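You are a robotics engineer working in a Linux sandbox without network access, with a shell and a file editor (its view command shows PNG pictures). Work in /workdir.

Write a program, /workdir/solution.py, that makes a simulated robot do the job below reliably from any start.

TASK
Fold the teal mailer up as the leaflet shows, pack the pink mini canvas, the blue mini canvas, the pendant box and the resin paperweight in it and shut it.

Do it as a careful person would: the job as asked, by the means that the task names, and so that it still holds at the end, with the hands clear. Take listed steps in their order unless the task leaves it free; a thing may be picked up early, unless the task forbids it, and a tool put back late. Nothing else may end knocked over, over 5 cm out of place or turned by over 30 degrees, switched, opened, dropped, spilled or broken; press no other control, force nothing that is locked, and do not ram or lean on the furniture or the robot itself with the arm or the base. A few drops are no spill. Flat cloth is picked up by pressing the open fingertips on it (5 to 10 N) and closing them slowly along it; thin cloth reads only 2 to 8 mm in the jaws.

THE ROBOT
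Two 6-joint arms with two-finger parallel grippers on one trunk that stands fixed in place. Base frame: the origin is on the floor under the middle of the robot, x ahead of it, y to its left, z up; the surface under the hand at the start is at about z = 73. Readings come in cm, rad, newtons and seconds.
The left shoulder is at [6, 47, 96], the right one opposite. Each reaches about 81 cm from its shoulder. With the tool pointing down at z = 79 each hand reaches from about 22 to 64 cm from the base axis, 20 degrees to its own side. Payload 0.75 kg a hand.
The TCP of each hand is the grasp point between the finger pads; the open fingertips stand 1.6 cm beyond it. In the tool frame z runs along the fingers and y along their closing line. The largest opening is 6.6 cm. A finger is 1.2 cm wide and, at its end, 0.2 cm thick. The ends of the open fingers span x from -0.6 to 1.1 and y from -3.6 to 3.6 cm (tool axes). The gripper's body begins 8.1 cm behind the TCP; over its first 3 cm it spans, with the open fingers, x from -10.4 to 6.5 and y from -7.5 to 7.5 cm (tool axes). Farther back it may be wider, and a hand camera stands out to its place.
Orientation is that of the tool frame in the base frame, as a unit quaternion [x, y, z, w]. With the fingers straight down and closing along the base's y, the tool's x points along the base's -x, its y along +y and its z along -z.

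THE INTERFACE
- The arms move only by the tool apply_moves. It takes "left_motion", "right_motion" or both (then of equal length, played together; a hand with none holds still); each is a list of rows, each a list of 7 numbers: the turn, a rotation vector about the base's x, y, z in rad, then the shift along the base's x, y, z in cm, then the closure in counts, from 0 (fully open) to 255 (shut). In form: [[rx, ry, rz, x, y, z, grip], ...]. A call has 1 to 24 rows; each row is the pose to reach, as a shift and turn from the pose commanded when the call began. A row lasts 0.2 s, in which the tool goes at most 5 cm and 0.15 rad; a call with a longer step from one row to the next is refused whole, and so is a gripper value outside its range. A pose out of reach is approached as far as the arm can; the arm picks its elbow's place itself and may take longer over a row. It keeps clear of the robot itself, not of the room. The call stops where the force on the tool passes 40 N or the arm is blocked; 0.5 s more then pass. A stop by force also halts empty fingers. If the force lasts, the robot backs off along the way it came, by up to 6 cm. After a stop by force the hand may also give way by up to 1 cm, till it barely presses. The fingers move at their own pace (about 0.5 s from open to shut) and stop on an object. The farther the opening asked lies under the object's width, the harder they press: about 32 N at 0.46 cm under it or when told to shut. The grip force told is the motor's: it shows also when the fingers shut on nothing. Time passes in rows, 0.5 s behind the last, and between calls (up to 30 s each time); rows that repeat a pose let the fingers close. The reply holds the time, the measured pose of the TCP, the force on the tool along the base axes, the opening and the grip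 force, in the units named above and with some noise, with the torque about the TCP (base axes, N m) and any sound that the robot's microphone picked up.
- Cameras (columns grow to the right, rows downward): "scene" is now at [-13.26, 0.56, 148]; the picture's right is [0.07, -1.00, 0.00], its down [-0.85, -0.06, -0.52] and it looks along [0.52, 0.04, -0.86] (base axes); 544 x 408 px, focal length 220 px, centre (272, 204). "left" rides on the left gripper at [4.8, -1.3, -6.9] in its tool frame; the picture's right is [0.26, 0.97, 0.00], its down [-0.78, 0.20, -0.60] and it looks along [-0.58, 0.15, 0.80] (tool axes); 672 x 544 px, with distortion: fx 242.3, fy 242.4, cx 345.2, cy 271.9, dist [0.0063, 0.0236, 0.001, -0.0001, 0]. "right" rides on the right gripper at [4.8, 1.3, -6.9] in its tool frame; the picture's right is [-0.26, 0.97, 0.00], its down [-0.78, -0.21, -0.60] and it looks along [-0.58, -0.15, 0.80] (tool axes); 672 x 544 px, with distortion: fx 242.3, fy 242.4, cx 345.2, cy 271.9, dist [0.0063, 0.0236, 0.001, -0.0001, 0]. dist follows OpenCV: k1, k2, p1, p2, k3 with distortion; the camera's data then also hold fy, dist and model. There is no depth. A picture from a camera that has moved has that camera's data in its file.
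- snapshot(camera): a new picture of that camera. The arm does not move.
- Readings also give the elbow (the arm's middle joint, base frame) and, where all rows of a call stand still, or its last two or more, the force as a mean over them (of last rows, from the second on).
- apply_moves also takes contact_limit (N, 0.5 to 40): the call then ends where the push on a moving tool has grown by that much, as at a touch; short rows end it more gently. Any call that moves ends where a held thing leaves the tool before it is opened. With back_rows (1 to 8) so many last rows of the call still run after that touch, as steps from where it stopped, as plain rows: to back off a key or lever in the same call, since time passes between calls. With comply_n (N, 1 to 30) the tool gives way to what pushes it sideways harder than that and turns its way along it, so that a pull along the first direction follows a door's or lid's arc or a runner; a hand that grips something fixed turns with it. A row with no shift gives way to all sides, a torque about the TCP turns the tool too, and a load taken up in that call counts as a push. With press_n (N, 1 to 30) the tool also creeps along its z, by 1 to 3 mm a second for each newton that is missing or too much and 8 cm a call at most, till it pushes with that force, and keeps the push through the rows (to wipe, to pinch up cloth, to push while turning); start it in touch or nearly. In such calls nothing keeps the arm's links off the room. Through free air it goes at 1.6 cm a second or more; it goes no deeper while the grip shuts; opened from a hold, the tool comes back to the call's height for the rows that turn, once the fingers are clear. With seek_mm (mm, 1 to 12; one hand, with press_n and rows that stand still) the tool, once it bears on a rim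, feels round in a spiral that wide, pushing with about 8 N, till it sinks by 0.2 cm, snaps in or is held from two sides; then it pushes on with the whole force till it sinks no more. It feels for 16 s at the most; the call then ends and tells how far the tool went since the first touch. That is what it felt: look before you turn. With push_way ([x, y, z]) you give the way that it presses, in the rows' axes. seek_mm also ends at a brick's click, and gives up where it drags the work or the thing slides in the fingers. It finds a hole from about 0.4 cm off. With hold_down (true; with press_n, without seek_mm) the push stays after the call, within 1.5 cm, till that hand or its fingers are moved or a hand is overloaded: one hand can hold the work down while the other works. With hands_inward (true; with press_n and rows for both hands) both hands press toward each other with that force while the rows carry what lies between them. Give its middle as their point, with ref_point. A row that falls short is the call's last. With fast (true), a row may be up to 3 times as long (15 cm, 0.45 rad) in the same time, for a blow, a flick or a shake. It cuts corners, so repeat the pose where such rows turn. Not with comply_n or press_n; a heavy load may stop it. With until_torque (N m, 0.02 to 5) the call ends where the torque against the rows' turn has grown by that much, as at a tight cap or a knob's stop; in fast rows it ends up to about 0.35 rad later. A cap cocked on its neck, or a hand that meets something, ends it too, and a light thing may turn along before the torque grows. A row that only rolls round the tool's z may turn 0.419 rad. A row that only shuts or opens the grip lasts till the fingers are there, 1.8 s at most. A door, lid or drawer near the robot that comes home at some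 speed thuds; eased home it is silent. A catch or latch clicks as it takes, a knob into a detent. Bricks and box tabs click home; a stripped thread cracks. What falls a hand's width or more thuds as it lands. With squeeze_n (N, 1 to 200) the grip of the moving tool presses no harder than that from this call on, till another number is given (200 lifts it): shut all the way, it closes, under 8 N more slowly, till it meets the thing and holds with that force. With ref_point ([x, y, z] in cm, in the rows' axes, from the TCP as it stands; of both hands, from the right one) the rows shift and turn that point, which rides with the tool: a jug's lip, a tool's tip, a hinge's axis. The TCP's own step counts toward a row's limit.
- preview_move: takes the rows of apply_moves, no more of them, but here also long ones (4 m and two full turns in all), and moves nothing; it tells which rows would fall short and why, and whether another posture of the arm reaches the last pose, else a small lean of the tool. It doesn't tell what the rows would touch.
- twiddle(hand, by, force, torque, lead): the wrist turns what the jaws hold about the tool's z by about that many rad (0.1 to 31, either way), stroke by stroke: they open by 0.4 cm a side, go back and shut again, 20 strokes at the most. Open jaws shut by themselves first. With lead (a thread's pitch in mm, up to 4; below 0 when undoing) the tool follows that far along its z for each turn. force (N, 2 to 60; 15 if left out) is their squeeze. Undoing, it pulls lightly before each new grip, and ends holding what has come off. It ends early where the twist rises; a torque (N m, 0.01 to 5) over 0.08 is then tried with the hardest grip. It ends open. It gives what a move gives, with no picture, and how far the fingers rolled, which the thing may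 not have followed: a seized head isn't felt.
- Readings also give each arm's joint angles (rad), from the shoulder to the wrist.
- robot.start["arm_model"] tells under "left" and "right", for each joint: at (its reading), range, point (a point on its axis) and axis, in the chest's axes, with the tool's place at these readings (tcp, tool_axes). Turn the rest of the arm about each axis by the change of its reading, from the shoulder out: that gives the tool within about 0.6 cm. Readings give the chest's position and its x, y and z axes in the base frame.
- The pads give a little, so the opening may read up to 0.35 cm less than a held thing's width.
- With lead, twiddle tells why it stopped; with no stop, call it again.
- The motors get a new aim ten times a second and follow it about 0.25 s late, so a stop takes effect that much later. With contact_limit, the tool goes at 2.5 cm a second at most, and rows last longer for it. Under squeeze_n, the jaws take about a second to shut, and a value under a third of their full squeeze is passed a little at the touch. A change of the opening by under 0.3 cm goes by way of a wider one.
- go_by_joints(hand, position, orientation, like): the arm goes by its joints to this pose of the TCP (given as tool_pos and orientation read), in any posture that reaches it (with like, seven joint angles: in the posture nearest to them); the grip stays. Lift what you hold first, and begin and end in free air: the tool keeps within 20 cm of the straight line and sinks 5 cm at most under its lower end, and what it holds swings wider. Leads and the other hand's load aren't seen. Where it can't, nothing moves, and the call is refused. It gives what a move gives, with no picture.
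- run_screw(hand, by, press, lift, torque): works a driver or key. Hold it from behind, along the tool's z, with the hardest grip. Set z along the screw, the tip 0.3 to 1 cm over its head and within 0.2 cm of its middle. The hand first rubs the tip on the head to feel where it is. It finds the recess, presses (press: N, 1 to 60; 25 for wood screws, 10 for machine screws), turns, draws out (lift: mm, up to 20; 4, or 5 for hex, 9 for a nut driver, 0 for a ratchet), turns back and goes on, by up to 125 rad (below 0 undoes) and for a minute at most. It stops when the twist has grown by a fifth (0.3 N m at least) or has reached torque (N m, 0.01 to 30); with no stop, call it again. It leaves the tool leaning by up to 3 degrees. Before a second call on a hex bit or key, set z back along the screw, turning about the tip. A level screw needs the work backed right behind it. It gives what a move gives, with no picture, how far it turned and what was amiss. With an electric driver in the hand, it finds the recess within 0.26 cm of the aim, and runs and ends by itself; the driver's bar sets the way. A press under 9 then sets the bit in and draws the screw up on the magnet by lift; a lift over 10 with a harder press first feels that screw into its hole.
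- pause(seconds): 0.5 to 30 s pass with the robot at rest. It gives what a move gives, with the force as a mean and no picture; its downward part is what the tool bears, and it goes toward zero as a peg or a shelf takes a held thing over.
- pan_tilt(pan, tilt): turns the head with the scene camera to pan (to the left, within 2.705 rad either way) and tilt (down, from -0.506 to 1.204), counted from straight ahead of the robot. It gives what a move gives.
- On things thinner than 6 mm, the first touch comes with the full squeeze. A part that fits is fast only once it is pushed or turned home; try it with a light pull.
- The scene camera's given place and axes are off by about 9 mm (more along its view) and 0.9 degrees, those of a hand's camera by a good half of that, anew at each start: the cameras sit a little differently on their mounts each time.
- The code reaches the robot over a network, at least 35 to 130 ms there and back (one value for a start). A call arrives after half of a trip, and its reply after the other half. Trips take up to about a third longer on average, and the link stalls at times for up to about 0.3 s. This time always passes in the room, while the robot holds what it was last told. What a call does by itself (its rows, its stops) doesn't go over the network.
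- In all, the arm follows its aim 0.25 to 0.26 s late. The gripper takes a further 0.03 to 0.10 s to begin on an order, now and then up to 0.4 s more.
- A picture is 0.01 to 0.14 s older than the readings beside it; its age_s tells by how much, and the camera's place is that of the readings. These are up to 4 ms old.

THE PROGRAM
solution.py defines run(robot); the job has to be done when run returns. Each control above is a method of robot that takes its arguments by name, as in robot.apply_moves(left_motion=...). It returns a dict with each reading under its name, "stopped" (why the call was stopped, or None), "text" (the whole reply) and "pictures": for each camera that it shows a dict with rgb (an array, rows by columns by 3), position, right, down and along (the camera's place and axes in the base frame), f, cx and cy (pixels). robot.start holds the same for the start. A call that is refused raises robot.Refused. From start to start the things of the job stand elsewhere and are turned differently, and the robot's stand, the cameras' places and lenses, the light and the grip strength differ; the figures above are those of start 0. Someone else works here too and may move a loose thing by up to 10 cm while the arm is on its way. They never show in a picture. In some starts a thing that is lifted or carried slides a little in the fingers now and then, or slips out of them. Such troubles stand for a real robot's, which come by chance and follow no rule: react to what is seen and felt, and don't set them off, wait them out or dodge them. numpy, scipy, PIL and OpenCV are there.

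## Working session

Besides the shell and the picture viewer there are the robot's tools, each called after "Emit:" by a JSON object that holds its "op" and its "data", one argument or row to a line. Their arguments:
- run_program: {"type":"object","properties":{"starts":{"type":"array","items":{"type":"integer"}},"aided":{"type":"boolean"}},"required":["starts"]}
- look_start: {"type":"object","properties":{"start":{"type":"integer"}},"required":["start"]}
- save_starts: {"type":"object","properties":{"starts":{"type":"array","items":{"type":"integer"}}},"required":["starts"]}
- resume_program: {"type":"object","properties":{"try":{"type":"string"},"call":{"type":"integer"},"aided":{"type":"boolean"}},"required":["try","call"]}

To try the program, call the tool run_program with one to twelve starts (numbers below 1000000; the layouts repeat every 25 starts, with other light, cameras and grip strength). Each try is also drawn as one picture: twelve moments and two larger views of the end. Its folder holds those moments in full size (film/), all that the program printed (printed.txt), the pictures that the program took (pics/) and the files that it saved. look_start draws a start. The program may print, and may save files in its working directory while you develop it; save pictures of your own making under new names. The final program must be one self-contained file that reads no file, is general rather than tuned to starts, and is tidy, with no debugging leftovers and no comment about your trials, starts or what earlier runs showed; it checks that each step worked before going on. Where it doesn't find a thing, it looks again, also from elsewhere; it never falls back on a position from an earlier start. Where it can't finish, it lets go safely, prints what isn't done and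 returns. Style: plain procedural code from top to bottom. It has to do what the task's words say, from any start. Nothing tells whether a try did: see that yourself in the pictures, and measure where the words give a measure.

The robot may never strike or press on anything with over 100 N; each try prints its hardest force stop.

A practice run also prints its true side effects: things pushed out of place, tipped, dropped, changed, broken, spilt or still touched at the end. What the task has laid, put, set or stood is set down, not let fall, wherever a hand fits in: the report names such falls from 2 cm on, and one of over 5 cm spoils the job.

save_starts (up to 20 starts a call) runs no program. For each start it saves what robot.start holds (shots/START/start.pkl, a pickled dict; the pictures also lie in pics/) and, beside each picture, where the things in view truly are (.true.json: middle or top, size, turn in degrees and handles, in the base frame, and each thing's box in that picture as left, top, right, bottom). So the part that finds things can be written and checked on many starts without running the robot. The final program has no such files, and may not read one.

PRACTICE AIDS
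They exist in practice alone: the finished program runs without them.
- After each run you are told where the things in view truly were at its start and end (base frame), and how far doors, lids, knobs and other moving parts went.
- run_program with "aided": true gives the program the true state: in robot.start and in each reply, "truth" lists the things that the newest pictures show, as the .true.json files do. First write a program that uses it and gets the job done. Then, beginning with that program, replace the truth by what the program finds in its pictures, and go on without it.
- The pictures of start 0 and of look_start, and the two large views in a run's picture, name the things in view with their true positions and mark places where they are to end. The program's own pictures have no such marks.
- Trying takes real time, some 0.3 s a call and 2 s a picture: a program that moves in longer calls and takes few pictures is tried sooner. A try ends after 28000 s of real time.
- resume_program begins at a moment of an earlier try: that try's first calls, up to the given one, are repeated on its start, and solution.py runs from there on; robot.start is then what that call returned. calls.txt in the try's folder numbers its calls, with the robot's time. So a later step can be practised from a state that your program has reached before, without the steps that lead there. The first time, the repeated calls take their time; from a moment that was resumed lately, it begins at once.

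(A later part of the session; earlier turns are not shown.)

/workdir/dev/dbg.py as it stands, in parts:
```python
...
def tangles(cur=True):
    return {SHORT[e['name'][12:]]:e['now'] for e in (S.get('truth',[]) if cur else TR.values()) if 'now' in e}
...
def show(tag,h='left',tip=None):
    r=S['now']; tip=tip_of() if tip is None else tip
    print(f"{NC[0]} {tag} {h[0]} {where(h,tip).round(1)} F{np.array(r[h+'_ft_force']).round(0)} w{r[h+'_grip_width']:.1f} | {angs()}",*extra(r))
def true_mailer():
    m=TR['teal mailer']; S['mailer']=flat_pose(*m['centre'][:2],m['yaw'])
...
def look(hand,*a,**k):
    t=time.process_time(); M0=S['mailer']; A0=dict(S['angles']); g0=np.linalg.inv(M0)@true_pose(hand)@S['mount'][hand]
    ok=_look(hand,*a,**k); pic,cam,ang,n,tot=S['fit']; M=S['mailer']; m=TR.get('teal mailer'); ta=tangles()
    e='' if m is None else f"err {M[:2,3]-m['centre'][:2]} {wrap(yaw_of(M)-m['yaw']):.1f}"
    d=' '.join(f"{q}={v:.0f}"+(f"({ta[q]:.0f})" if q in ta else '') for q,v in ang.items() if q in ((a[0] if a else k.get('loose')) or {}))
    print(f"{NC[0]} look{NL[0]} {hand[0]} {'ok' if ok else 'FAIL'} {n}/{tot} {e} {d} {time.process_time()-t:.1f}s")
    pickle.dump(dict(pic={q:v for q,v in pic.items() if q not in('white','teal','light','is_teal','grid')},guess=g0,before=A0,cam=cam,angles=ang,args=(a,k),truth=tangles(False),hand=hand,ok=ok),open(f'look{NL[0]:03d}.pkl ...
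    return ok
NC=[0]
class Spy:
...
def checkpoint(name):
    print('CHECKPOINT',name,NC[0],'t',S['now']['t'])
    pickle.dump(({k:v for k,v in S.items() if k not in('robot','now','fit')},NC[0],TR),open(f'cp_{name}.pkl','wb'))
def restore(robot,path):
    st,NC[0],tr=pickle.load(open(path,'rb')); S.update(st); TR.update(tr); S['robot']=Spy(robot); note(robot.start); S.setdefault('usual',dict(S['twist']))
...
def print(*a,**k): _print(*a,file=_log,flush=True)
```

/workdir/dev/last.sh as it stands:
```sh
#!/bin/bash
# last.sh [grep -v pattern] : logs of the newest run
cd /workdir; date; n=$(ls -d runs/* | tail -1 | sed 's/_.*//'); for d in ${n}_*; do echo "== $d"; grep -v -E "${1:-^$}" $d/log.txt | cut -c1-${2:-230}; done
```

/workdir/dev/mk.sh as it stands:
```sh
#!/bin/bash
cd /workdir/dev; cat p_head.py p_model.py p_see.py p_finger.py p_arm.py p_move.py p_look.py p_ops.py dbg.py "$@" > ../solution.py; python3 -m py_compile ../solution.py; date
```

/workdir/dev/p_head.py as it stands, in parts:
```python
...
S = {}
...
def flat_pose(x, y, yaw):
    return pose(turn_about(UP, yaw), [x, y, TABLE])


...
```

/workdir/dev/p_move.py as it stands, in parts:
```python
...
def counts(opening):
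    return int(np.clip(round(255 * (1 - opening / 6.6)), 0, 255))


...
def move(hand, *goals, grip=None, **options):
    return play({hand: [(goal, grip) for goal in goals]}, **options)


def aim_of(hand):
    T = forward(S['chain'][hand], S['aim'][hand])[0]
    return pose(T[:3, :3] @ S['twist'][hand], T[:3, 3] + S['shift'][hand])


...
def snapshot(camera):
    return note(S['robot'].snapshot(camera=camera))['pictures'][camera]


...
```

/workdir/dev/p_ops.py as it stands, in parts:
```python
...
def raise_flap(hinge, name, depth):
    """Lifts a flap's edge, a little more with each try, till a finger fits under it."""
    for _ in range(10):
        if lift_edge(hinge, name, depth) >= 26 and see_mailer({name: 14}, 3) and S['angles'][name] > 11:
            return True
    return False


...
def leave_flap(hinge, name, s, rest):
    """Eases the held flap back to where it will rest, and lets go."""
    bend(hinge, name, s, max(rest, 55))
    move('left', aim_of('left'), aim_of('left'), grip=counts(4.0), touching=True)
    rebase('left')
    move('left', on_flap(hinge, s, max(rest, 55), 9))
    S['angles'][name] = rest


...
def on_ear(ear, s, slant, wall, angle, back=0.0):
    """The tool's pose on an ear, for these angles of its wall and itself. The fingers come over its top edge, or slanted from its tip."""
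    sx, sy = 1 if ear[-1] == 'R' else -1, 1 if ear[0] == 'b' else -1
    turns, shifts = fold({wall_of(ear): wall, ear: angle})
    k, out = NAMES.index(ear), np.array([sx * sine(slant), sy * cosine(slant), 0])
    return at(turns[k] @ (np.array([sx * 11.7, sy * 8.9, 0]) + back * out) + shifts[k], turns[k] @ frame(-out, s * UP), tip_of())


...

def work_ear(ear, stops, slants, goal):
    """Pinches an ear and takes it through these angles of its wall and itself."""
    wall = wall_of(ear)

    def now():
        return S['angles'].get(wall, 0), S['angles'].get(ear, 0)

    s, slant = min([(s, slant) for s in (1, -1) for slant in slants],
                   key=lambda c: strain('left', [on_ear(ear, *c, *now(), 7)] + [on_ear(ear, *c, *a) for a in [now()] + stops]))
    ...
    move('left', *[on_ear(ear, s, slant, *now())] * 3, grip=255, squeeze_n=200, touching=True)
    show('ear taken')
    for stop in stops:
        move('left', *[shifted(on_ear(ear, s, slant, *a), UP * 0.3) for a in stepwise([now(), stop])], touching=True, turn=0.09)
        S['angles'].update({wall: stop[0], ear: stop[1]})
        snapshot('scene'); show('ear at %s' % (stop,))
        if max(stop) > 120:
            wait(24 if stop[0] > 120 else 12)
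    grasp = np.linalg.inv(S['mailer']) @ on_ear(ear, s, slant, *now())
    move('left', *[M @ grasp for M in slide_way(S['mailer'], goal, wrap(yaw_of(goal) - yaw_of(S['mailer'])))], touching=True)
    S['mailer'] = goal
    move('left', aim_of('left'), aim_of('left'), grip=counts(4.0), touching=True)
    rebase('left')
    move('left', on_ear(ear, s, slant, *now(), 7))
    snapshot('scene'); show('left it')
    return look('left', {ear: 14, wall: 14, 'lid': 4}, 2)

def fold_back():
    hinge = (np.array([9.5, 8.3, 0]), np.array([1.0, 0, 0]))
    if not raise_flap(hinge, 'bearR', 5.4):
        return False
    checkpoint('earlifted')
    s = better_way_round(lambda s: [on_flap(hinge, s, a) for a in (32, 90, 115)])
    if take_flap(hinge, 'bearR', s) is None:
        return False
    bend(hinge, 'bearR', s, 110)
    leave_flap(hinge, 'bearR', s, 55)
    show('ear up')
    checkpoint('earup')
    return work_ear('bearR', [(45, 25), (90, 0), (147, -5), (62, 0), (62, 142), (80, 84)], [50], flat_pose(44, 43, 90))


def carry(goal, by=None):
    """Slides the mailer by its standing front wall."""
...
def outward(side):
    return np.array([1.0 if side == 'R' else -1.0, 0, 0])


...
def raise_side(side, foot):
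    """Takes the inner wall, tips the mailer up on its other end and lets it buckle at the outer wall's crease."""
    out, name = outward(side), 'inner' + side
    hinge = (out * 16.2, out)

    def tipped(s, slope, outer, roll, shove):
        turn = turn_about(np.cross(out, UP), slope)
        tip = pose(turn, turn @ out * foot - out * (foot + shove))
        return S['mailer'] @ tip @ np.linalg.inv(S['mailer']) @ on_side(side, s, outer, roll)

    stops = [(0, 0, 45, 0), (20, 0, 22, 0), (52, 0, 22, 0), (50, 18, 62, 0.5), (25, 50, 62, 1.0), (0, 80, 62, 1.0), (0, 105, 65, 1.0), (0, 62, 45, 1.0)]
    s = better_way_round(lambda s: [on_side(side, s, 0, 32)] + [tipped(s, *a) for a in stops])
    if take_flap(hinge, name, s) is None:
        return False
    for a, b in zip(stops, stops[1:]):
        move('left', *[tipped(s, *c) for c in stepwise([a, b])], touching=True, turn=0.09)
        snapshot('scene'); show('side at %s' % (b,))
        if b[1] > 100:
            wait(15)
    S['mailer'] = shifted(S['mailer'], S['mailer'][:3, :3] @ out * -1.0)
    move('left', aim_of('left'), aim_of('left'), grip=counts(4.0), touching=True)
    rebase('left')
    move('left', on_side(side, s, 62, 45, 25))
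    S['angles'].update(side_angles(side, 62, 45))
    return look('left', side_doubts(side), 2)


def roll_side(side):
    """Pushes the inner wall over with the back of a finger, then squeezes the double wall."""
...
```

```bash
cd /workdir; dev/last.sh 'taken|^True' 190
```

```text
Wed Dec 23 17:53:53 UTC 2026
== runs/044_start14
50 look0 l ok 246/312 err [ 0.55 -1.1 ] -1.7 front=22(23) 0.1s
57 front l [-2.3 -3.8  1.7] F[-2. -1.  6.] w0.3 | [43.6, 33.1, 73.2] y-20 t0 fearL=-11 fearR=-11 front=142
60 carried l [-3.4 -6.2  3.4] F[-16.  -3.  13.] w0.3 | [48.1, 44.6, 73.2] y87 t0 front=78
64 look1 l ok 145/244 err [-0.26 -0.23] 0.1 front=84(78) 0.1s
CHECKPOINT front 64 t 116.5
67 look2 l ok 113/182 err [-0.54 -0.15] -0.9 bearR=1(0) 0.1s
82 rolled 42 l [9.6 7.9 2.3] F[-5.  9. 20.] w5.2 | [47.7, 43.2, 73.2] y87 t0 bearR=47 front=78
86 look3 l ok 122/176 err [-0.35  0.08] -1.0 bearR=20(19) 0.1s
CHECKPOINT earlifted 86 t 147.8
88 look4 l ok 169/272 err [-1.62 -0.4 ] -2.6 bearR=19(19) 0.1s
97 ear up l [14.7  8.1  7.3] F[-0. -2. -8.] w4.0 | [47.8, 42.5, 73.2] y88 t0 bearR=54 front=78
CHECKPOINT earup 97 t 168.2
bearR -1 50
99 look5 l ok 126/222 err [-1.67 -1.67] -2.6 bearR=55(54) back=-0(-0) lid=-1(0) 0.1s
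104 ear at (45, 25) l [11.6  7.4  3.1] F[-7. -5.  6.] w0.2 | [48.2, 42.0, 73.5] y90 t2 back=40 bearR=27 front=78
106 ear at (90, 0) l [11.7  5.9  3.2] F[-9. -6.  7.] w0.2 | [48.1, 41.7, 73.2] y91 t0 back=87 bearR=5 front=78
108 ear at (147, -5) l [11.9  3.3  3.8] F[-24.  -8.  30.] w0.2 | [47.8, 41.6, 74.2] y91 t9 back=133 bearR=3 front=78 innerR=3 outerR=-2 topR=-2
111 ear at (62, 0) l [11.6  7.7  3. ] F[ 5.  4. -1.] w0.2 | [46.2, 41.1, 73.9] y82 t6 back=68 bearR=-5 front=78
114 ear at (62, 142) l [7.9 6.  4.2] F[12. -4. -1.] w0.2 | [45.0, 40.8, 73.4] y83 t2 back=67 bearR=138 front=78 lid=-3
117 ear at (80, 84) l [10.2  4.8  3.9] F[-18.   1.  10.] w0.2 | [45.2, 40.7, 73.4] y83 t1 back=82 bearR=81 front=78 lid=-2 outerR=2
121 left it l [10.4  0.3  8.2] F[-16.  -2.   2.] w4.0 | [40.8, 40.9, 73.1] y71 t0 back=77 bearR=66 front=78 lid=-2
122 look6 l ok 65/170 err [0.88 0.25] 1.7 bearR=68(66) back=76(77) lid=-3(-2) 0.2s
CHECKPOINT back 122 t 242.1
bearL 1 50
125 look7 l ok 51/124 err [ 0.68 -0.08] 1.0 back=75(77) lid=-0(-2) bearL=0 0.1s
130 ear at (62, 0) l [-11.6   7.2   3.2] F[ 2. -4.  3.] w0.0 | [38.9, 39.8, 74.3] y73 t11 back=66 bearR=66 front=78
133 ear at (62, 142) l [-8.3  6.1  3.5] F[ 4. -1.  5.] w0.0 | [39.0, 39.7, 73.1] y73 t0 back=65 bearR=66 front=78
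136 ear at (92, 84) l [-9.9  3.6  2.9] F[-13.   8.   5.] w0.0 | [39.0, 39.7, 73.1] y73 t0 back=65 bearR=66 front=78
140 left it l [-10.   -1.9   6.9] F[-20.   7.   4.] w4.0 | [39.4, 39.7, 73.1] y75 t0 back=65 bearR=66 front=76
141 look8 l FAIL 82/275 err [1.6 4.3] 11.0 bearL=70(-2) back=75(65) lid=-1(0) 0.2s
False
CHECKPOINT bearL 141 t 283.1
fearL 1 0
  STOP stopped in row 10 (left hand): the force on the tool passed its limit at 40 N (the readings are from after the
144 look9 l FAIL 0/62 err [1.5 4.4] 11.0 lid=-0(1) front=84(42) 0.0s
False
CHECKPOINT fearL 144 t 288.2
fearR -1 0
147 look10 l FAIL 14/262 err [1.2 4.6] 10.0 lid=-0(0) front=83(66) fearR=0(-1) 0.1s
False
CHECKPOINT fearR 147 t 293.3
150 look11 l FAIL 0/113 err [1.2 4.6] 10.0  0.1s
151 look12 l FAIL 0/103 err [1.2 4.6] 10.0 innerR=-2(1) 0.1s
156 look13 l FAIL 68/320 err [1.69 0.66] -0.2 innerR=-2 0.2s
161 look14 l FAIL 52/301 err [2.08 0.67] -0.2 innerR=-0 0.2s
166 look15 l FAIL 61/289 err [1.4  0.39] -0.2 innerR=-0 0.2s
169 look16 l ok 61/92 err [-0.23  0.21] -1.2 innerR=0(1) 0.1s
184 rolled 42 l [16.3 -0.7  2.3] F[ 7.  6. 17.] w5.2 | [39.6, 38.1, 73.2] y76 t0 back=68 bearR=63 front=66 innerR=48
188 look17 l ok 64/99 err [0.22 0.26] 0.1 innerR=22(20) 0.2s
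CHECKPOINT sidelifted 188 t 355.2
191 look18 l ok 94/228 err [-0.6   1.36] -1.8 innerR=25(20) 0.1s
197 side at (20, 0, 22, 0) l [15.9 -0.2 15. ] F[ 6.  4. -7.] w0.2 | [39.3, 35.8, 79.9] y79 t19 back=67 bearR=66 front=66 innerR=20 outerR=2
199 side at (52, 0, 22, 0) l [ 2.7 -0.4 33.4] F[ 1.  1. -7.] w0.2 | [36.8, 29.9, 89.5] y78 t50 back=67 bearR=67 front=66 innerR=21 outerR=2
201 side at (50, 18, 62, 0.5) l [-1.2 -0.5 32.7] F[ 2. -1.  4.] w0.2 | [36.6, 30.6, 88.9] y80 t48 back=67 bearR=67 front=66 innerR=63 outerR=2 topR=13
203 side at (25, 50, 62, 1.0) l [ 5.7 -0.2 21.8] F[ 1. -2.  4.] w0.2 | [37.4, 34.6, 82.7] y79 t29 back=67 bearR=67 front=66 innerR=90 outerR=2 topR=13
205 side at (0, 80, 62, 1.0) l [8.4 0.2 8.4] F[-8.  5.  6.] w0.2 | [37.2, 35.9, 75.3] y80 t8 back=67 bearR=67 front=66 innerR=117 outerR=2 topR=12
  STOP stopped in row 8 (left hand): the held thing left the tool; the commanded pose is now the measured one
207 side at (0, 105, 65, 1.0) l [ 5.  -0.1  7.2] F[ 5. -5. -7.] w0.0 | [36.7, 34.6, 73.1] y79 t0 back=67 bearR=74 front=66 innerR=66 topR=22 stopped in row 8 (left hand): the held thing left
210 side at (0, 62, 45, 1.0) l [10.9  0.   8.5] F[-1. -0. -6.] w0.0 | [36.7, 34.6, 73.1] y79 t0 back=67 bearR=74 front=66 innerR=66 topR=22
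213 look19 l FAIL 26/125 err [1.55 3.49] -3.8 innerR=36(66) outerR=57(0) topR=6(22) 0.1s
False
CHECKPOINT sideup 213 t 403.3
217 over l [16.  -0.1 14.4] F[11. -3. -6.] w6.6 | [36.7, 34.6, 73.1] y79 t0 back=67 bearR=74 front=66 innerR=66 topR=22
220 ceiling l [12.1  0.3 11.4] F[-4.  2.  3.] w6.6 | [36.7, 34.6, 73.1] y79 t0 back=67 bearR=74 front=66 innerR=66 topR=22
223 ceiling l [8.7 0.5 9.7] F[ 7. -5. -6.] w6.6 | [36.7, 34.6, 73.1] y79 t0 back=67 bearR=74 front=66 innerR=66 topR=22
226 rolled l [9.  0.3 6.2] F[-12.  -2.   2.] w6.6 | [36.7, 34.6, 73.1] y79 t0 back=67 bearR=74 front=66 innerR=66 topR=22
CHECKPOINT straddle 226 t 412.9
229 112 l [8.1 0.4 4.7] F[12.  3. -5.] w4.4 | [36.7, 34.6, 73.2] y79 t0 back=67 bearR=74 front=66 innerR=64 topR=21
232 130 l [8.5 0.4 4.2] F[12. -0. -6.] w3.6 | [36.7, 34.6, 73.2] y79 t0 back=67 bearR=74 front=66 innerR=64 topR=21
235 154 l [9.  0.4 3.2] F[-6. -1.  5.] w2.5 | [36.7, 34.6, 73.2] y79 t0 back=67 bearR=74 front=66 innerR=64 topR=21
238 178 l [9.5 0.6 2.1] F[-10.  -1.   4.] w1.4 | [36.7, 34.6, 73.2] y79 t0 back=67 bearR=74 front=66 innerR=64 topR=21
241 squeezed l [9.7 0.3 2.1] F[-10.   0.   3.] w0.0 | [36.7, 34.6, 73.2] y79 t0 back=67 bearR=74 front=66 innerR=64 topR=21
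CHECKPOINT squeezed 241 t 421.6
243 pressed l [9.6 0.3 1. ] F[ 2. -0.  5.] w0.0 | [36.7, 34.6, 73.2] y79 t0 back=67 bearR=74 front=66 innerR=64 topR=21
247 off l [ 9.5 -0.2 10.8] F[-1.  0. -8.] w4.0 | [36.7, 34.8, 73.2] y80 t0 back=67 bearR=74 front=66 innerR=57 topR=19
```

```bash
cd /workdir/dev
cat lk.py; python3 lk.py 0.62 044_start14:5 044_start14:6 044_start14:7 044_start14:8 044_start14:13 044_start14:19
```

```text
import sys
from v import *
ims=[]
for f in sys.argv[2:]:
    r,n=f.split(':'); d=pickle.load(open(glob.glob(f'/workdir/runs/{r}*/look{int(n):03d}.pkl')[0],'rb'))
    ims.append(draw(d['pic'],d['cam'],d['angles'],float(sys.argv[1]),True))
tile(ims,2 if len(ims)!=3 and len(ims)<5 else 3)
```

View /workdir/dev/m.png

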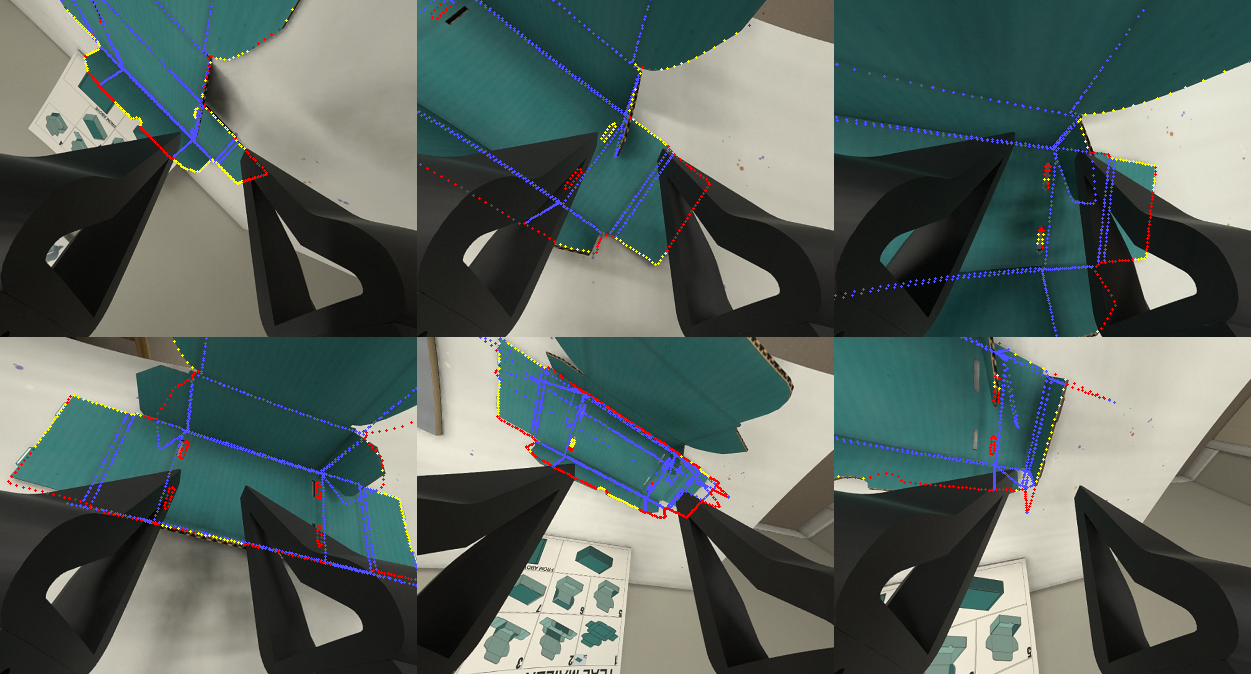

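```bash
cd /workdir/dev; sed -n '123,127p' ../runs/044*/calls.txt | cut -c1-250; python3 - <<'E'
s=open('p_ops.py').read()
s=s.replace("def work_ear(ear, stops, slants, goal):","def work_ear(ear, stops, slants):")
a=s.index("    grasp = np.linalg.inv(S['mailer']) @ on_ear(ear, s, slant, *now())"); b=s.index("    move('left', aim_of('left'), aim_of('left'), grip=counts(4.0), touching=True)",a)
s=s[:a]+s[b:]
s=s.replace("(147, -5), (62, 0), (62, 142), (80, 84)], [50], flat_pose(44, 43, 90))","(143, -18), (62, 0), (62, 142), (84, 86)], [50])")
s=s.replace("(52, 0, 22, 0), (50, 18, 62, 0.5), (25, 50, 62, 1.0), (0, 80, 62, 1.0), (0, 105, 65, 1.0), (0, 62, 45, 1.0)]","(63, 0, 22, 0), (63, 13, 62, 0.5), (40, 34, 62, 1.0), (15, 58, 62, 1.2), (0, 76, 62, 1.2), (0, 105, 65, 1.2), (0, 62, 45, 1.2)]")
s=s.replace("out * -1.0)","out * -1.2)")
open('p_ops.py','w').write(s)
s=open('dbg.py').read()
s=s.replace("    return ok\nNC=","""    if not ok and CHEAT:
        snapshot('scene'); true_mailer(); S['angles'].update(tangles()); return True
    return ok
CHEAT=False
NC=""")
open('dbg.py','w').write(s)
E
cat > i1.py <<'E'
CHEAT=True
def run(robot):
    restore(robot,'/workdir/runs/044_start14/cp_back.pkl')
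    for ear,goal in (('bearL',flat_pose(45,43,92)),('fearL',flat_pose(40,43,88)),('fearR',None)):
        if goal is not None: print(carry(goal)); show('carried')
        print(work_ear(ear,[(62,0),(62,142),(90 if ear!='fearL' else 80,86)],[50] if ear[0]=='b' else [0,20,40])); checkpoint(ear)
    if not raise_flap((outward('R')*16.2,outward('R')),'innerR',5.55): return
    checkpoint('sidelifted')
    print(raise_side('R',22)); checkpoint('sideup')
    roll_side('R')
E
./mk.sh i1.py
```

```text
123 244.4 s apply_moves
124 247.6 s apply_moves
125 247.7 s snapshot
126 251.2 s apply_moves
127 251.9 s apply_moves
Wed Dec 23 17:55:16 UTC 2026
```

Emit:
{"op": "resume_program", "data": {
  "try": "044_start14",
  "call": 122,
  "aided": true
}}

```text
start 14: the program ran to its end; ended at 525 s after 166 calls; force stops 0; side effects: none; picture: runs/045_start14/film.png
truly, at the start (base frame, cm): teal mailer middle [38.6, 31.0, 73.1], turned -27.0 degrees; pink mini canvas middle [28.1, -7.0, 74.9], turned -15.0 degrees; teal mailer inside top [38.8, 31.3, 73.3], turned -27.0 degrees; blue mini canvas middle [36.0, -9.1, 74.9], turned -22.0 degrees; pendant box middle [31.6, 3.4, 75.0], turned -25.0 degrees; resin paperweight middle [39.5, 1.3, 75.0], turned -19.0 degrees; order board middle [33.8, -2.6, 73.5], turned -19.0 degrees; teal mailer left outer wall middle [27.3, 36.8, 73.1], turned to -0.0 degrees (shut 90.0, open 0.0); teal mailer back wall middle [42.6, 38.8, 73.1], turned to -0.0 degrees (shut 90.0, open 0.0); teal mailer front wall middle [34.6, 23.2, 73.1], turned to 0.0 degrees (shut 90.0, open 0.0); teal mailer left wall top middle [24.4, 38.3, 73.1], turned to -0.0 degrees (shut 90.0, open 0.0); teal mailer left back ear middle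 [31.8, 44.2, 73.1], turned to 0.0 degrees (shut 90.0, open 0.0); teal mailer left front ear middle [23.9, 28.8, 73.1], turned to -0.0 degrees (shut 90.0, open 0.0); teal mailer left inner wall middle [21.6, 39.7, 73.1], turned to 0.0 degrees (shut 90.0, open 0.0); teal mailer right outer wall middle [50.0, 25.2, 73.1], turned to -0.0 degrees (shut 90.0, open 0.0); teal mailer lid middle [46.6, 46.5, 73.1], turned to -0.0 degrees (shut 90.0, open 0.0)
truly, at the end (base frame, cm): teal mailer middle [38.4, 48.7, 81.4], turned 5.0 degrees; pink mini canvas middle [28.1, -7.0, 74.9], turned -15.0 degrees; teal mailer inside top [38.4, 48.3, 81.5], turned 5.0 degrees; blue mini canvas middle [36.0, -9.1, 74.9], turned -22.0 degrees; pendant box middle [31.6, 3.4, 75.0], turned -25.0 degrees; resin paperweight middle [39.5, 1.3, 75.0], turned -19.0 degrees; teal mailer right wall top middle [54.3, 50.0, 81.2], turned to 0.8 degrees (shut 90.0, open 0.0); teal mailer right inner wall middle [57.1, 49.3, 80.0], turned to 30.1 degrees (shut 90.0, open 0.0); teal mailer right outer wall middle [51.1, 49.8, 81.3], turned to 1.7 degrees (shut 90.0, open 0.0); teal mailer right back ear middle [48.7, 43.9, 81.2], turned to 81.5 degrees (shut 90.0, open 0.0); teal mailer right lid wing middle [50.4, 35.1, 78.7], turned to 0.4 degrees (shut 90.0, open 0.0); teal mailer front wall middle [38.1, 51.8, 75.5], turned to 88.0 degrees (shut 90.0, open 0.0); teal mailer back wall middle [39.0, 41.6, 83.3], turned to 69.1 degrees (shut 90.0, open 0.0); order board middle [33.8, -2.6, 73.5], turned -19.0 degrees; teal mailer lid middle [39.6, 34.2, 78.8], turned to -1.0 degrees (shut 90.0, open 0.0); mailer leaflet middle [78.1, 28.9, 86.3], turned -91.0 degrees
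truly, parts that move: teal mailer left outer wall turns from 90 (shut) to 0 (open) degrees: -0 at the start, -0 to 19.7 on the way, 19.7 at the end; teal mailer back wall turns from 90 (shut) to 0 (open) degrees: -0 at the start, -0.1 to 133.9 on the way, 69.1 at the end; teal mailer front wall turns from 90 (shut) to 0 (open) degrees: 0 at the start, 0 to 141.5 on the way, 88 at the end; teal mailer left wall top turns from 90 (shut) to 0 (open) degrees: -0 at the start, -0 to 0.2 on the way, 0.2 at the end; teal mailer left back ear turns from 90 (shut) to 0 (open) degrees: 0 at the start, -2.5 to 128.7 on the way, 74.9 at the end; teal mailer left front ear turns from 90 (shut) to 0 (open) degrees: -0 at the start, -10.9 to 132.7 on the way, 78.5 at the end; teal mailer left inner wall turns from 90 (shut) to 0 (open) degrees: 0 at the start, 0 to 0.1 on the way, 0.1 at the end; teal mailer right outer wall turns from 90 (shut) to 0 (open) degrees: -0 at the start, -2.3 to 11.7 on the way, 1.7 at the end
```

```bash
cd /workdir; dev/last.sh '^True' 190
```

```text
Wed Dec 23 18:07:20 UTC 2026
== runs/045_start14
125 look0 l ok 103/197 err [0.23 0.08] 0.3 front=80(78) 0.1s
128 taken l [-2.4 -6.3  3.1] F[-13.   2.   6.] w0.2 | [40.9, 40.8, 73.1] y72 t0 back=76 bearR=66 front=83
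133 look1 l FAIL 52/149 err [-0.2  0.5] -1.0 front=88(84) 0.1s
134 carried l [-2.1 -6.9  8.8] F[-1.  0. -7.] w4.0 | [45.2, 42.5, 73.1] y93 t0 back=75 bearR=66 front=84
bearL 1 50
136 look2 l ok 210/258 err [ 0.44 -0.72] 0.1 back=72(75) lid=-1(-1) bearL=-0(-1) 0.1s
140 ear taken l [-11.8   6.9   3. ] F[-2.  3.  0.] w0.2 | [45.2, 42.5, 73.2] y93 t0 back=72 front=84
142 ear at (62, 0) l [-11.8   7.3   3.1] F[ 3. -4.  3.] w0.2 | [44.8, 42.9, 74.0] y96 t6 back=68 bearL=-2 front=84
145 ear at (62, 142) l [-8.3  6.1  3.9] F[12. -1. -8.] w0.2 | [43.7, 42.3, 73.9] y107 t3 back=66 bearL=129 bearR=66 front=84
148 ear at (90, 86) l [-9.9  3.7  3.4] F[-20.   7.   5.] w0.2 | [43.1, 42.5, 73.8] y106 t5 back=86 bearL=72 front=84
151 left it l [-13.1  -8.4  16.3] F[-10.   2.   0.] w4.0 | [43.2, 42.6, 73.1] y106 t0 bearL=72 front=84
152 look3 l ok 157/199 err [-0.49 -0.97] 2.5 bearL=84(72) back=96 lid=-1(-1) 0.2s
CHECKPOINT bearL 152 t 295.9
154 look4 l ok 184/223 err [-0.43 -0.97] 2.6 front=85(84) 0.1s
158 taken l [-2.5 -6.1  3. ] F[10. -1. -2.] w0.2 | [42.8, 42.0, 73.2] y109 t0 back=75 bearL=72 bearR=66 front=86
163 look5 l ok 71/172 err [-0.19 -0.02] -0.3 front=84(84) 0.1s
163 carried l [-2.8 -6.9 10.3] F[-1. -0. -8.] w4.0 | [40.3, 43.2, 73.1] y89 t0 back=75 bearL=72 bearR=66 front=84
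fearL 1 0
166 look6 l ok 165/253 err [-0.03 -0.21] 0.4 lid=-1(-0) front=83(84) fearL=-0(-1) 0.1s
169 ear taken l [-11.7  -6.4   3.2] F[15. -5. -6.] w0.2 | [40.4, 43.2, 73.3] y89 t1 back=74 bearL=72 fearL=-2 front=82
171 ear at (62, 0) l [-11.8  -7.3   3. ] F[-18.   6.   3.] w0.2 | [40.6, 43.0, 73.4] y88 t1 back=74 bearL=72 front=62
174 ear at (62, 142) l [-7.9 -5.9  3.8] F[-18.   2.   5.] w0.3 | [40.7, 43.3, 74.1] y84 t6 back=74 bearL=72 fearL=131 front=56
177 ear at (80, 86) l [-9.7 -4.4  4.1] F[15. -4. -4.] w0.2 | [39.7, 42.8, 73.4] y90 t2 back=73 bearL=72 fearL=86 front=67
180 left it l [-9.7 -5.4  9.8] F[-1.  1. -8.] w4.0 | [39.7, 42.8, 73.1] y90 t0 back=73 bearL=72 fearL=79 front=68
181 look7 l ok 132/170 err [-0.19 -0.12] -0.0 fearL=81(79) front=68(68) lid=-1(-0) 0.2s
CHECKPOINT fearL 181 t 350.0
fearR -1 0
184 look8 l ok 109/225 err [0.18 0.32] -0.6 front=72(68) lid=-4(-0) fearR=-1(-0) 0.1s
187 ear taken l [11.6 -6.8  2.9] F[-11.  -2.   4.] w0.2 | [39.8, 42.8, 73.2] y90 t0 back=72 bearL=72 bearR=66 fearL=79 front=71
189 ear at (62, 0) l [11.7 -7.3  3. ] F[-16.  -2.   4.] w0.2 | [39.9, 42.8, 73.3] y90 t1 back=72 bearL=72 bearR=66 fearL=79 front=62
192 ear at (62, 142) l [ 7.6 -6.4  3.7] F[-17.  -1.   4.] w0.2 | [42.4, 40.6, 73.7] y106 t4 back=72 bearR=66 fearL=79 fearR=124 front=56
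195 ear at (90, 86) l [ 9.6 -4.   3.8] F[13.  0. -5.] w0.2 | [42.2, 41.7, 73.3] y105 t1 back=72 bearR=66 fearL=78 fearR=73 front=79
198 left it l [ 9.6 -4.  10. ] F[-1. -1. -7.] w4.0 | [42.2, 41.7, 73.1] y105 t0 back=72 bearR=66 fearR=73 front=79
199 look9 l ok 93/146 err [0.09 0.13] 0.2 front=81(79) lid=-4(-0) fearR=86(73) 0.2s
CHECKPOINT fearR 199 t 389.0
202 look10 l ok 54/92 err [-0.45  0.03] -0.8 innerR=-0(1) 0.1s
218 rolled 42 l [16.3  0.2  2.2] F[-11.   6.  21.] w5.2 | [42.6, 40.4, 73.1] y107 t0 back=63 bearR=101 fearR=106 front=86 innerR=44 topR=5
222 look11 l ok 50/93 err [0.06 0.29] -0.7 innerR=16(18) 0.2s
CHECKPOINT sidelifted 222 t 415.7
225 look12 l FAIL 103/317 err [0.06 0.29] -0.7 innerR=17(18) 0.1s
230 taken l [18.1  0.2  2.1] F[2. 6. 8.] w0.2 | [43.5, 38.1, 73.2] y109 t0 back=63 bearR=82 fearR=74 front=84 innerR=34 topR=7
232 side at (20, 0, 22, 0) l [16.   0.  14.8] F[-1. -1. -9.] w0.2 | [43.8, 37.0, 80.2] y108 t21 back=63 bearR=82 fearR=74 front=84 innerR=16 outerR=2
234 side at (63, 0, 22, 0) l [-4.8 -0.4 36.1] F[-13.   4. -10.] w0.2 | [40.6, 26.7, 91.5] y68 t58 back=63 bearR=82 fearR=74 front=84 innerR=21 outerR=2 topR=2
236 side at (63, 13, 62, 0.5) l [-11.7  -7.2  35.4] F[-4.  3.  0.] w0.2 | [51.6, 26.8, 90.7] y79 t59 back=66 bearR=82 fearR=74 front=84 innerR=52 outerR=12 topR=13
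238 side at (40, 34, 62, 1.0) l [ -3.2 -11.9  33.6] F[-3.  2.  1.] w0.2 | [46.1, 57.1, 99.5] y-58 t129 back=80 bearR=82 fearR=74 front=82 innerR=30
240 side at (15, 58, 62, 1.2) l [ -1.4 -11.9  35.7] F[-4.  2.  4.] w0.2 | [42.0, 54.7, 100.7] y-36 t118 back=87 bearR=82 fearR=74 front=82 innerR=43 outerR=2 topR=4 left hand out of reach, a
242 side at (0, 76, 62, 1.2) l [ -1.1 -11.5  36.2] F[ 9. -5.  4.] w0.2 | [41.7, 54.8, 101.2] y-36 t119 back=90 bearR=82 fearR=74 front=82 innerR=45 lid=6 topR=4 left hand out of reach, appro
244 side at (0, 105, 65, 1.2) l [ -2.1 -10.5  37.5] F[12. -6.  3.] w0.2 | [40.9, 54.0, 103.3] y-38 t124 back=91 bearR=82 fearR=74 front=82 innerR=46 lid=8 topR=4 left hand out of reach, appr
248 side at (0, 62, 45, 1.2) l [ -0.9 -11.4  36.6] F[12. -8.  6.] w0.2 | [41.2, 54.9, 102.1] y-36 t120 back=91 bearR=82 fearR=74 front=82 innerR=44 lid=8 topR=4 left hand out of reach, appro
251 look13 l FAIL 0/0 err [ -5.23 -14.94] 106.0 innerR=39(27) topR=6 outerR=62(1) 0.0s
CHECKPOINT sideup 252 t 474.9
257 over l [25.1  0.   7.2] F[-19.  -3.   4.] w6.6 | [48.7, 52.5, 81.4] y1 t142 back=71 bearR=82 fearR=74 front=88 innerR=27 outerR=4
260 ceiling l [12.2 -0.   6.1] F[13.  1. -8.] w6.6 | [38.4, 48.7, 81.4] y5 t143 back=69 bearR=82 fearR=74 front=88 innerR=30 outerR=5
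263 ceiling l [ 8.7 -0.2 10.4] F[ 1. -1. -6.] w6.6 | [38.4, 48.7, 81.4] y5 t143 back=69 bearR=82 fearR=74 front=88 innerR=30 outerR=2
266 rolled l [ 9.1 -0.1  6.8] F[-12.  -1.   2.] w6.6 | [38.4, 48.7, 81.4] y5 t143 back=69 bearR=82 fearR=74 front=88 innerR=30 outerR=2
CHECKPOINT straddle 266 t 493.2
269 112 l [ 9.1 -0.1 11.9] F[ 2.  0. -6.] w5.0 | [38.4, 48.7, 81.4] y5 t143 back=69 bearR=82 fearR=74 front=88 innerR=30 outerR=2 left hand out of reach, approached as far as the arm can: ro
272 130 l [ 9.4 -1.3 13.4] F[10.  0.  2.] w3.6 | [38.4, 48.7, 81.4] y5 t143 back=69 bearR=82 fearR=74 front=88 innerR=30 outerR=2
275 154 l [ 9.3 -2.  13.1] F[-13.  -2.  -3.] w2.4 | [38.4, 48.7, 81.4] y5 t143 back=69 bearR=82 fearR=74 front=88 innerR=30 outerR=2
278 178 l [ 9.1 -1.9 12. ] F[22.  4. -3.] w1.3 | [38.4, 48.7, 81.4] y5 t143 back=69 bearR=82 fearR=74 front=88 innerR=30 outerR=2
281 squeezed l [ 9.  -1.9 12.1] F[24.  3. -2.] w0.0 | [38.4, 48.7, 81.4] y5 t143 back=69 bearR=82 fearR=74 front=88 innerR=30 outerR=2
CHECKPOINT squeezed 281 t 512.1
284 pressed l [ 9.2 -2.  12.9] F[-9. -1. -3.] w0.0 | [38.4, 48.7, 81.4] y5 t143 back=69 bearR=82 fearR=74 front=88 innerR=30 outerR=2
288 off l [ 9.5  0.1 10.9] F[20.  3. -2.] w4.0 | [38.4, 48.7, 81.4] y5 t143 back=69 bearR=82 fearR=74 front=88 innerR=30 outerR=2
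```

```bash
cd /workdir; ls; ls dev; wc -l dev/p_*.py dev/dbg.py dev/i1.py
```

```text
__pycache__
dev
pics
runs
shots
solution.py
start0
all.png
dbg.py
e1.py
e10.py
e11.py
e2.py
e3.py
e4.py
e5.py
e6.py
e7.py
e8.py
e9.py
f1.py
f2.py
f3.py
f4.py
f5.py
f6.py
f7.py
f8.py
f9.py
g1.py
g2.py
h1.py
hs.py
i1.py
i2.py
i3.py
k1.py
last.sh
lk.py
m.png
m0.png
mk.sh
mont.py
off.py
old_ops1.py
p_arm.py
p_finger.py
p_head.py
p_look.py
p_model.py
p_move.py
p_ops.py
p_see.py
parts.py
post.pkl
r1.py
r2.py
summ.py
t1.py
t10.py
t11.py
t12.py
t13.py
t2.py
t3.py
t4.py
t5.py
t6.py
t7.py
t8.py
t9.py
top.py
u.py
v.py
x0.py
   44 dev/p_arm.py
   63 dev/p_finger.py
   32 dev/p_head.py
  104 dev/p_look.py
  232 dev/p_model.py
  131 dev/p_move.py
  404 dev/p_ops.py
   65 dev/p_see.py
   51 dev/dbg.py
   10 dev/i1.py
 1136 total
```

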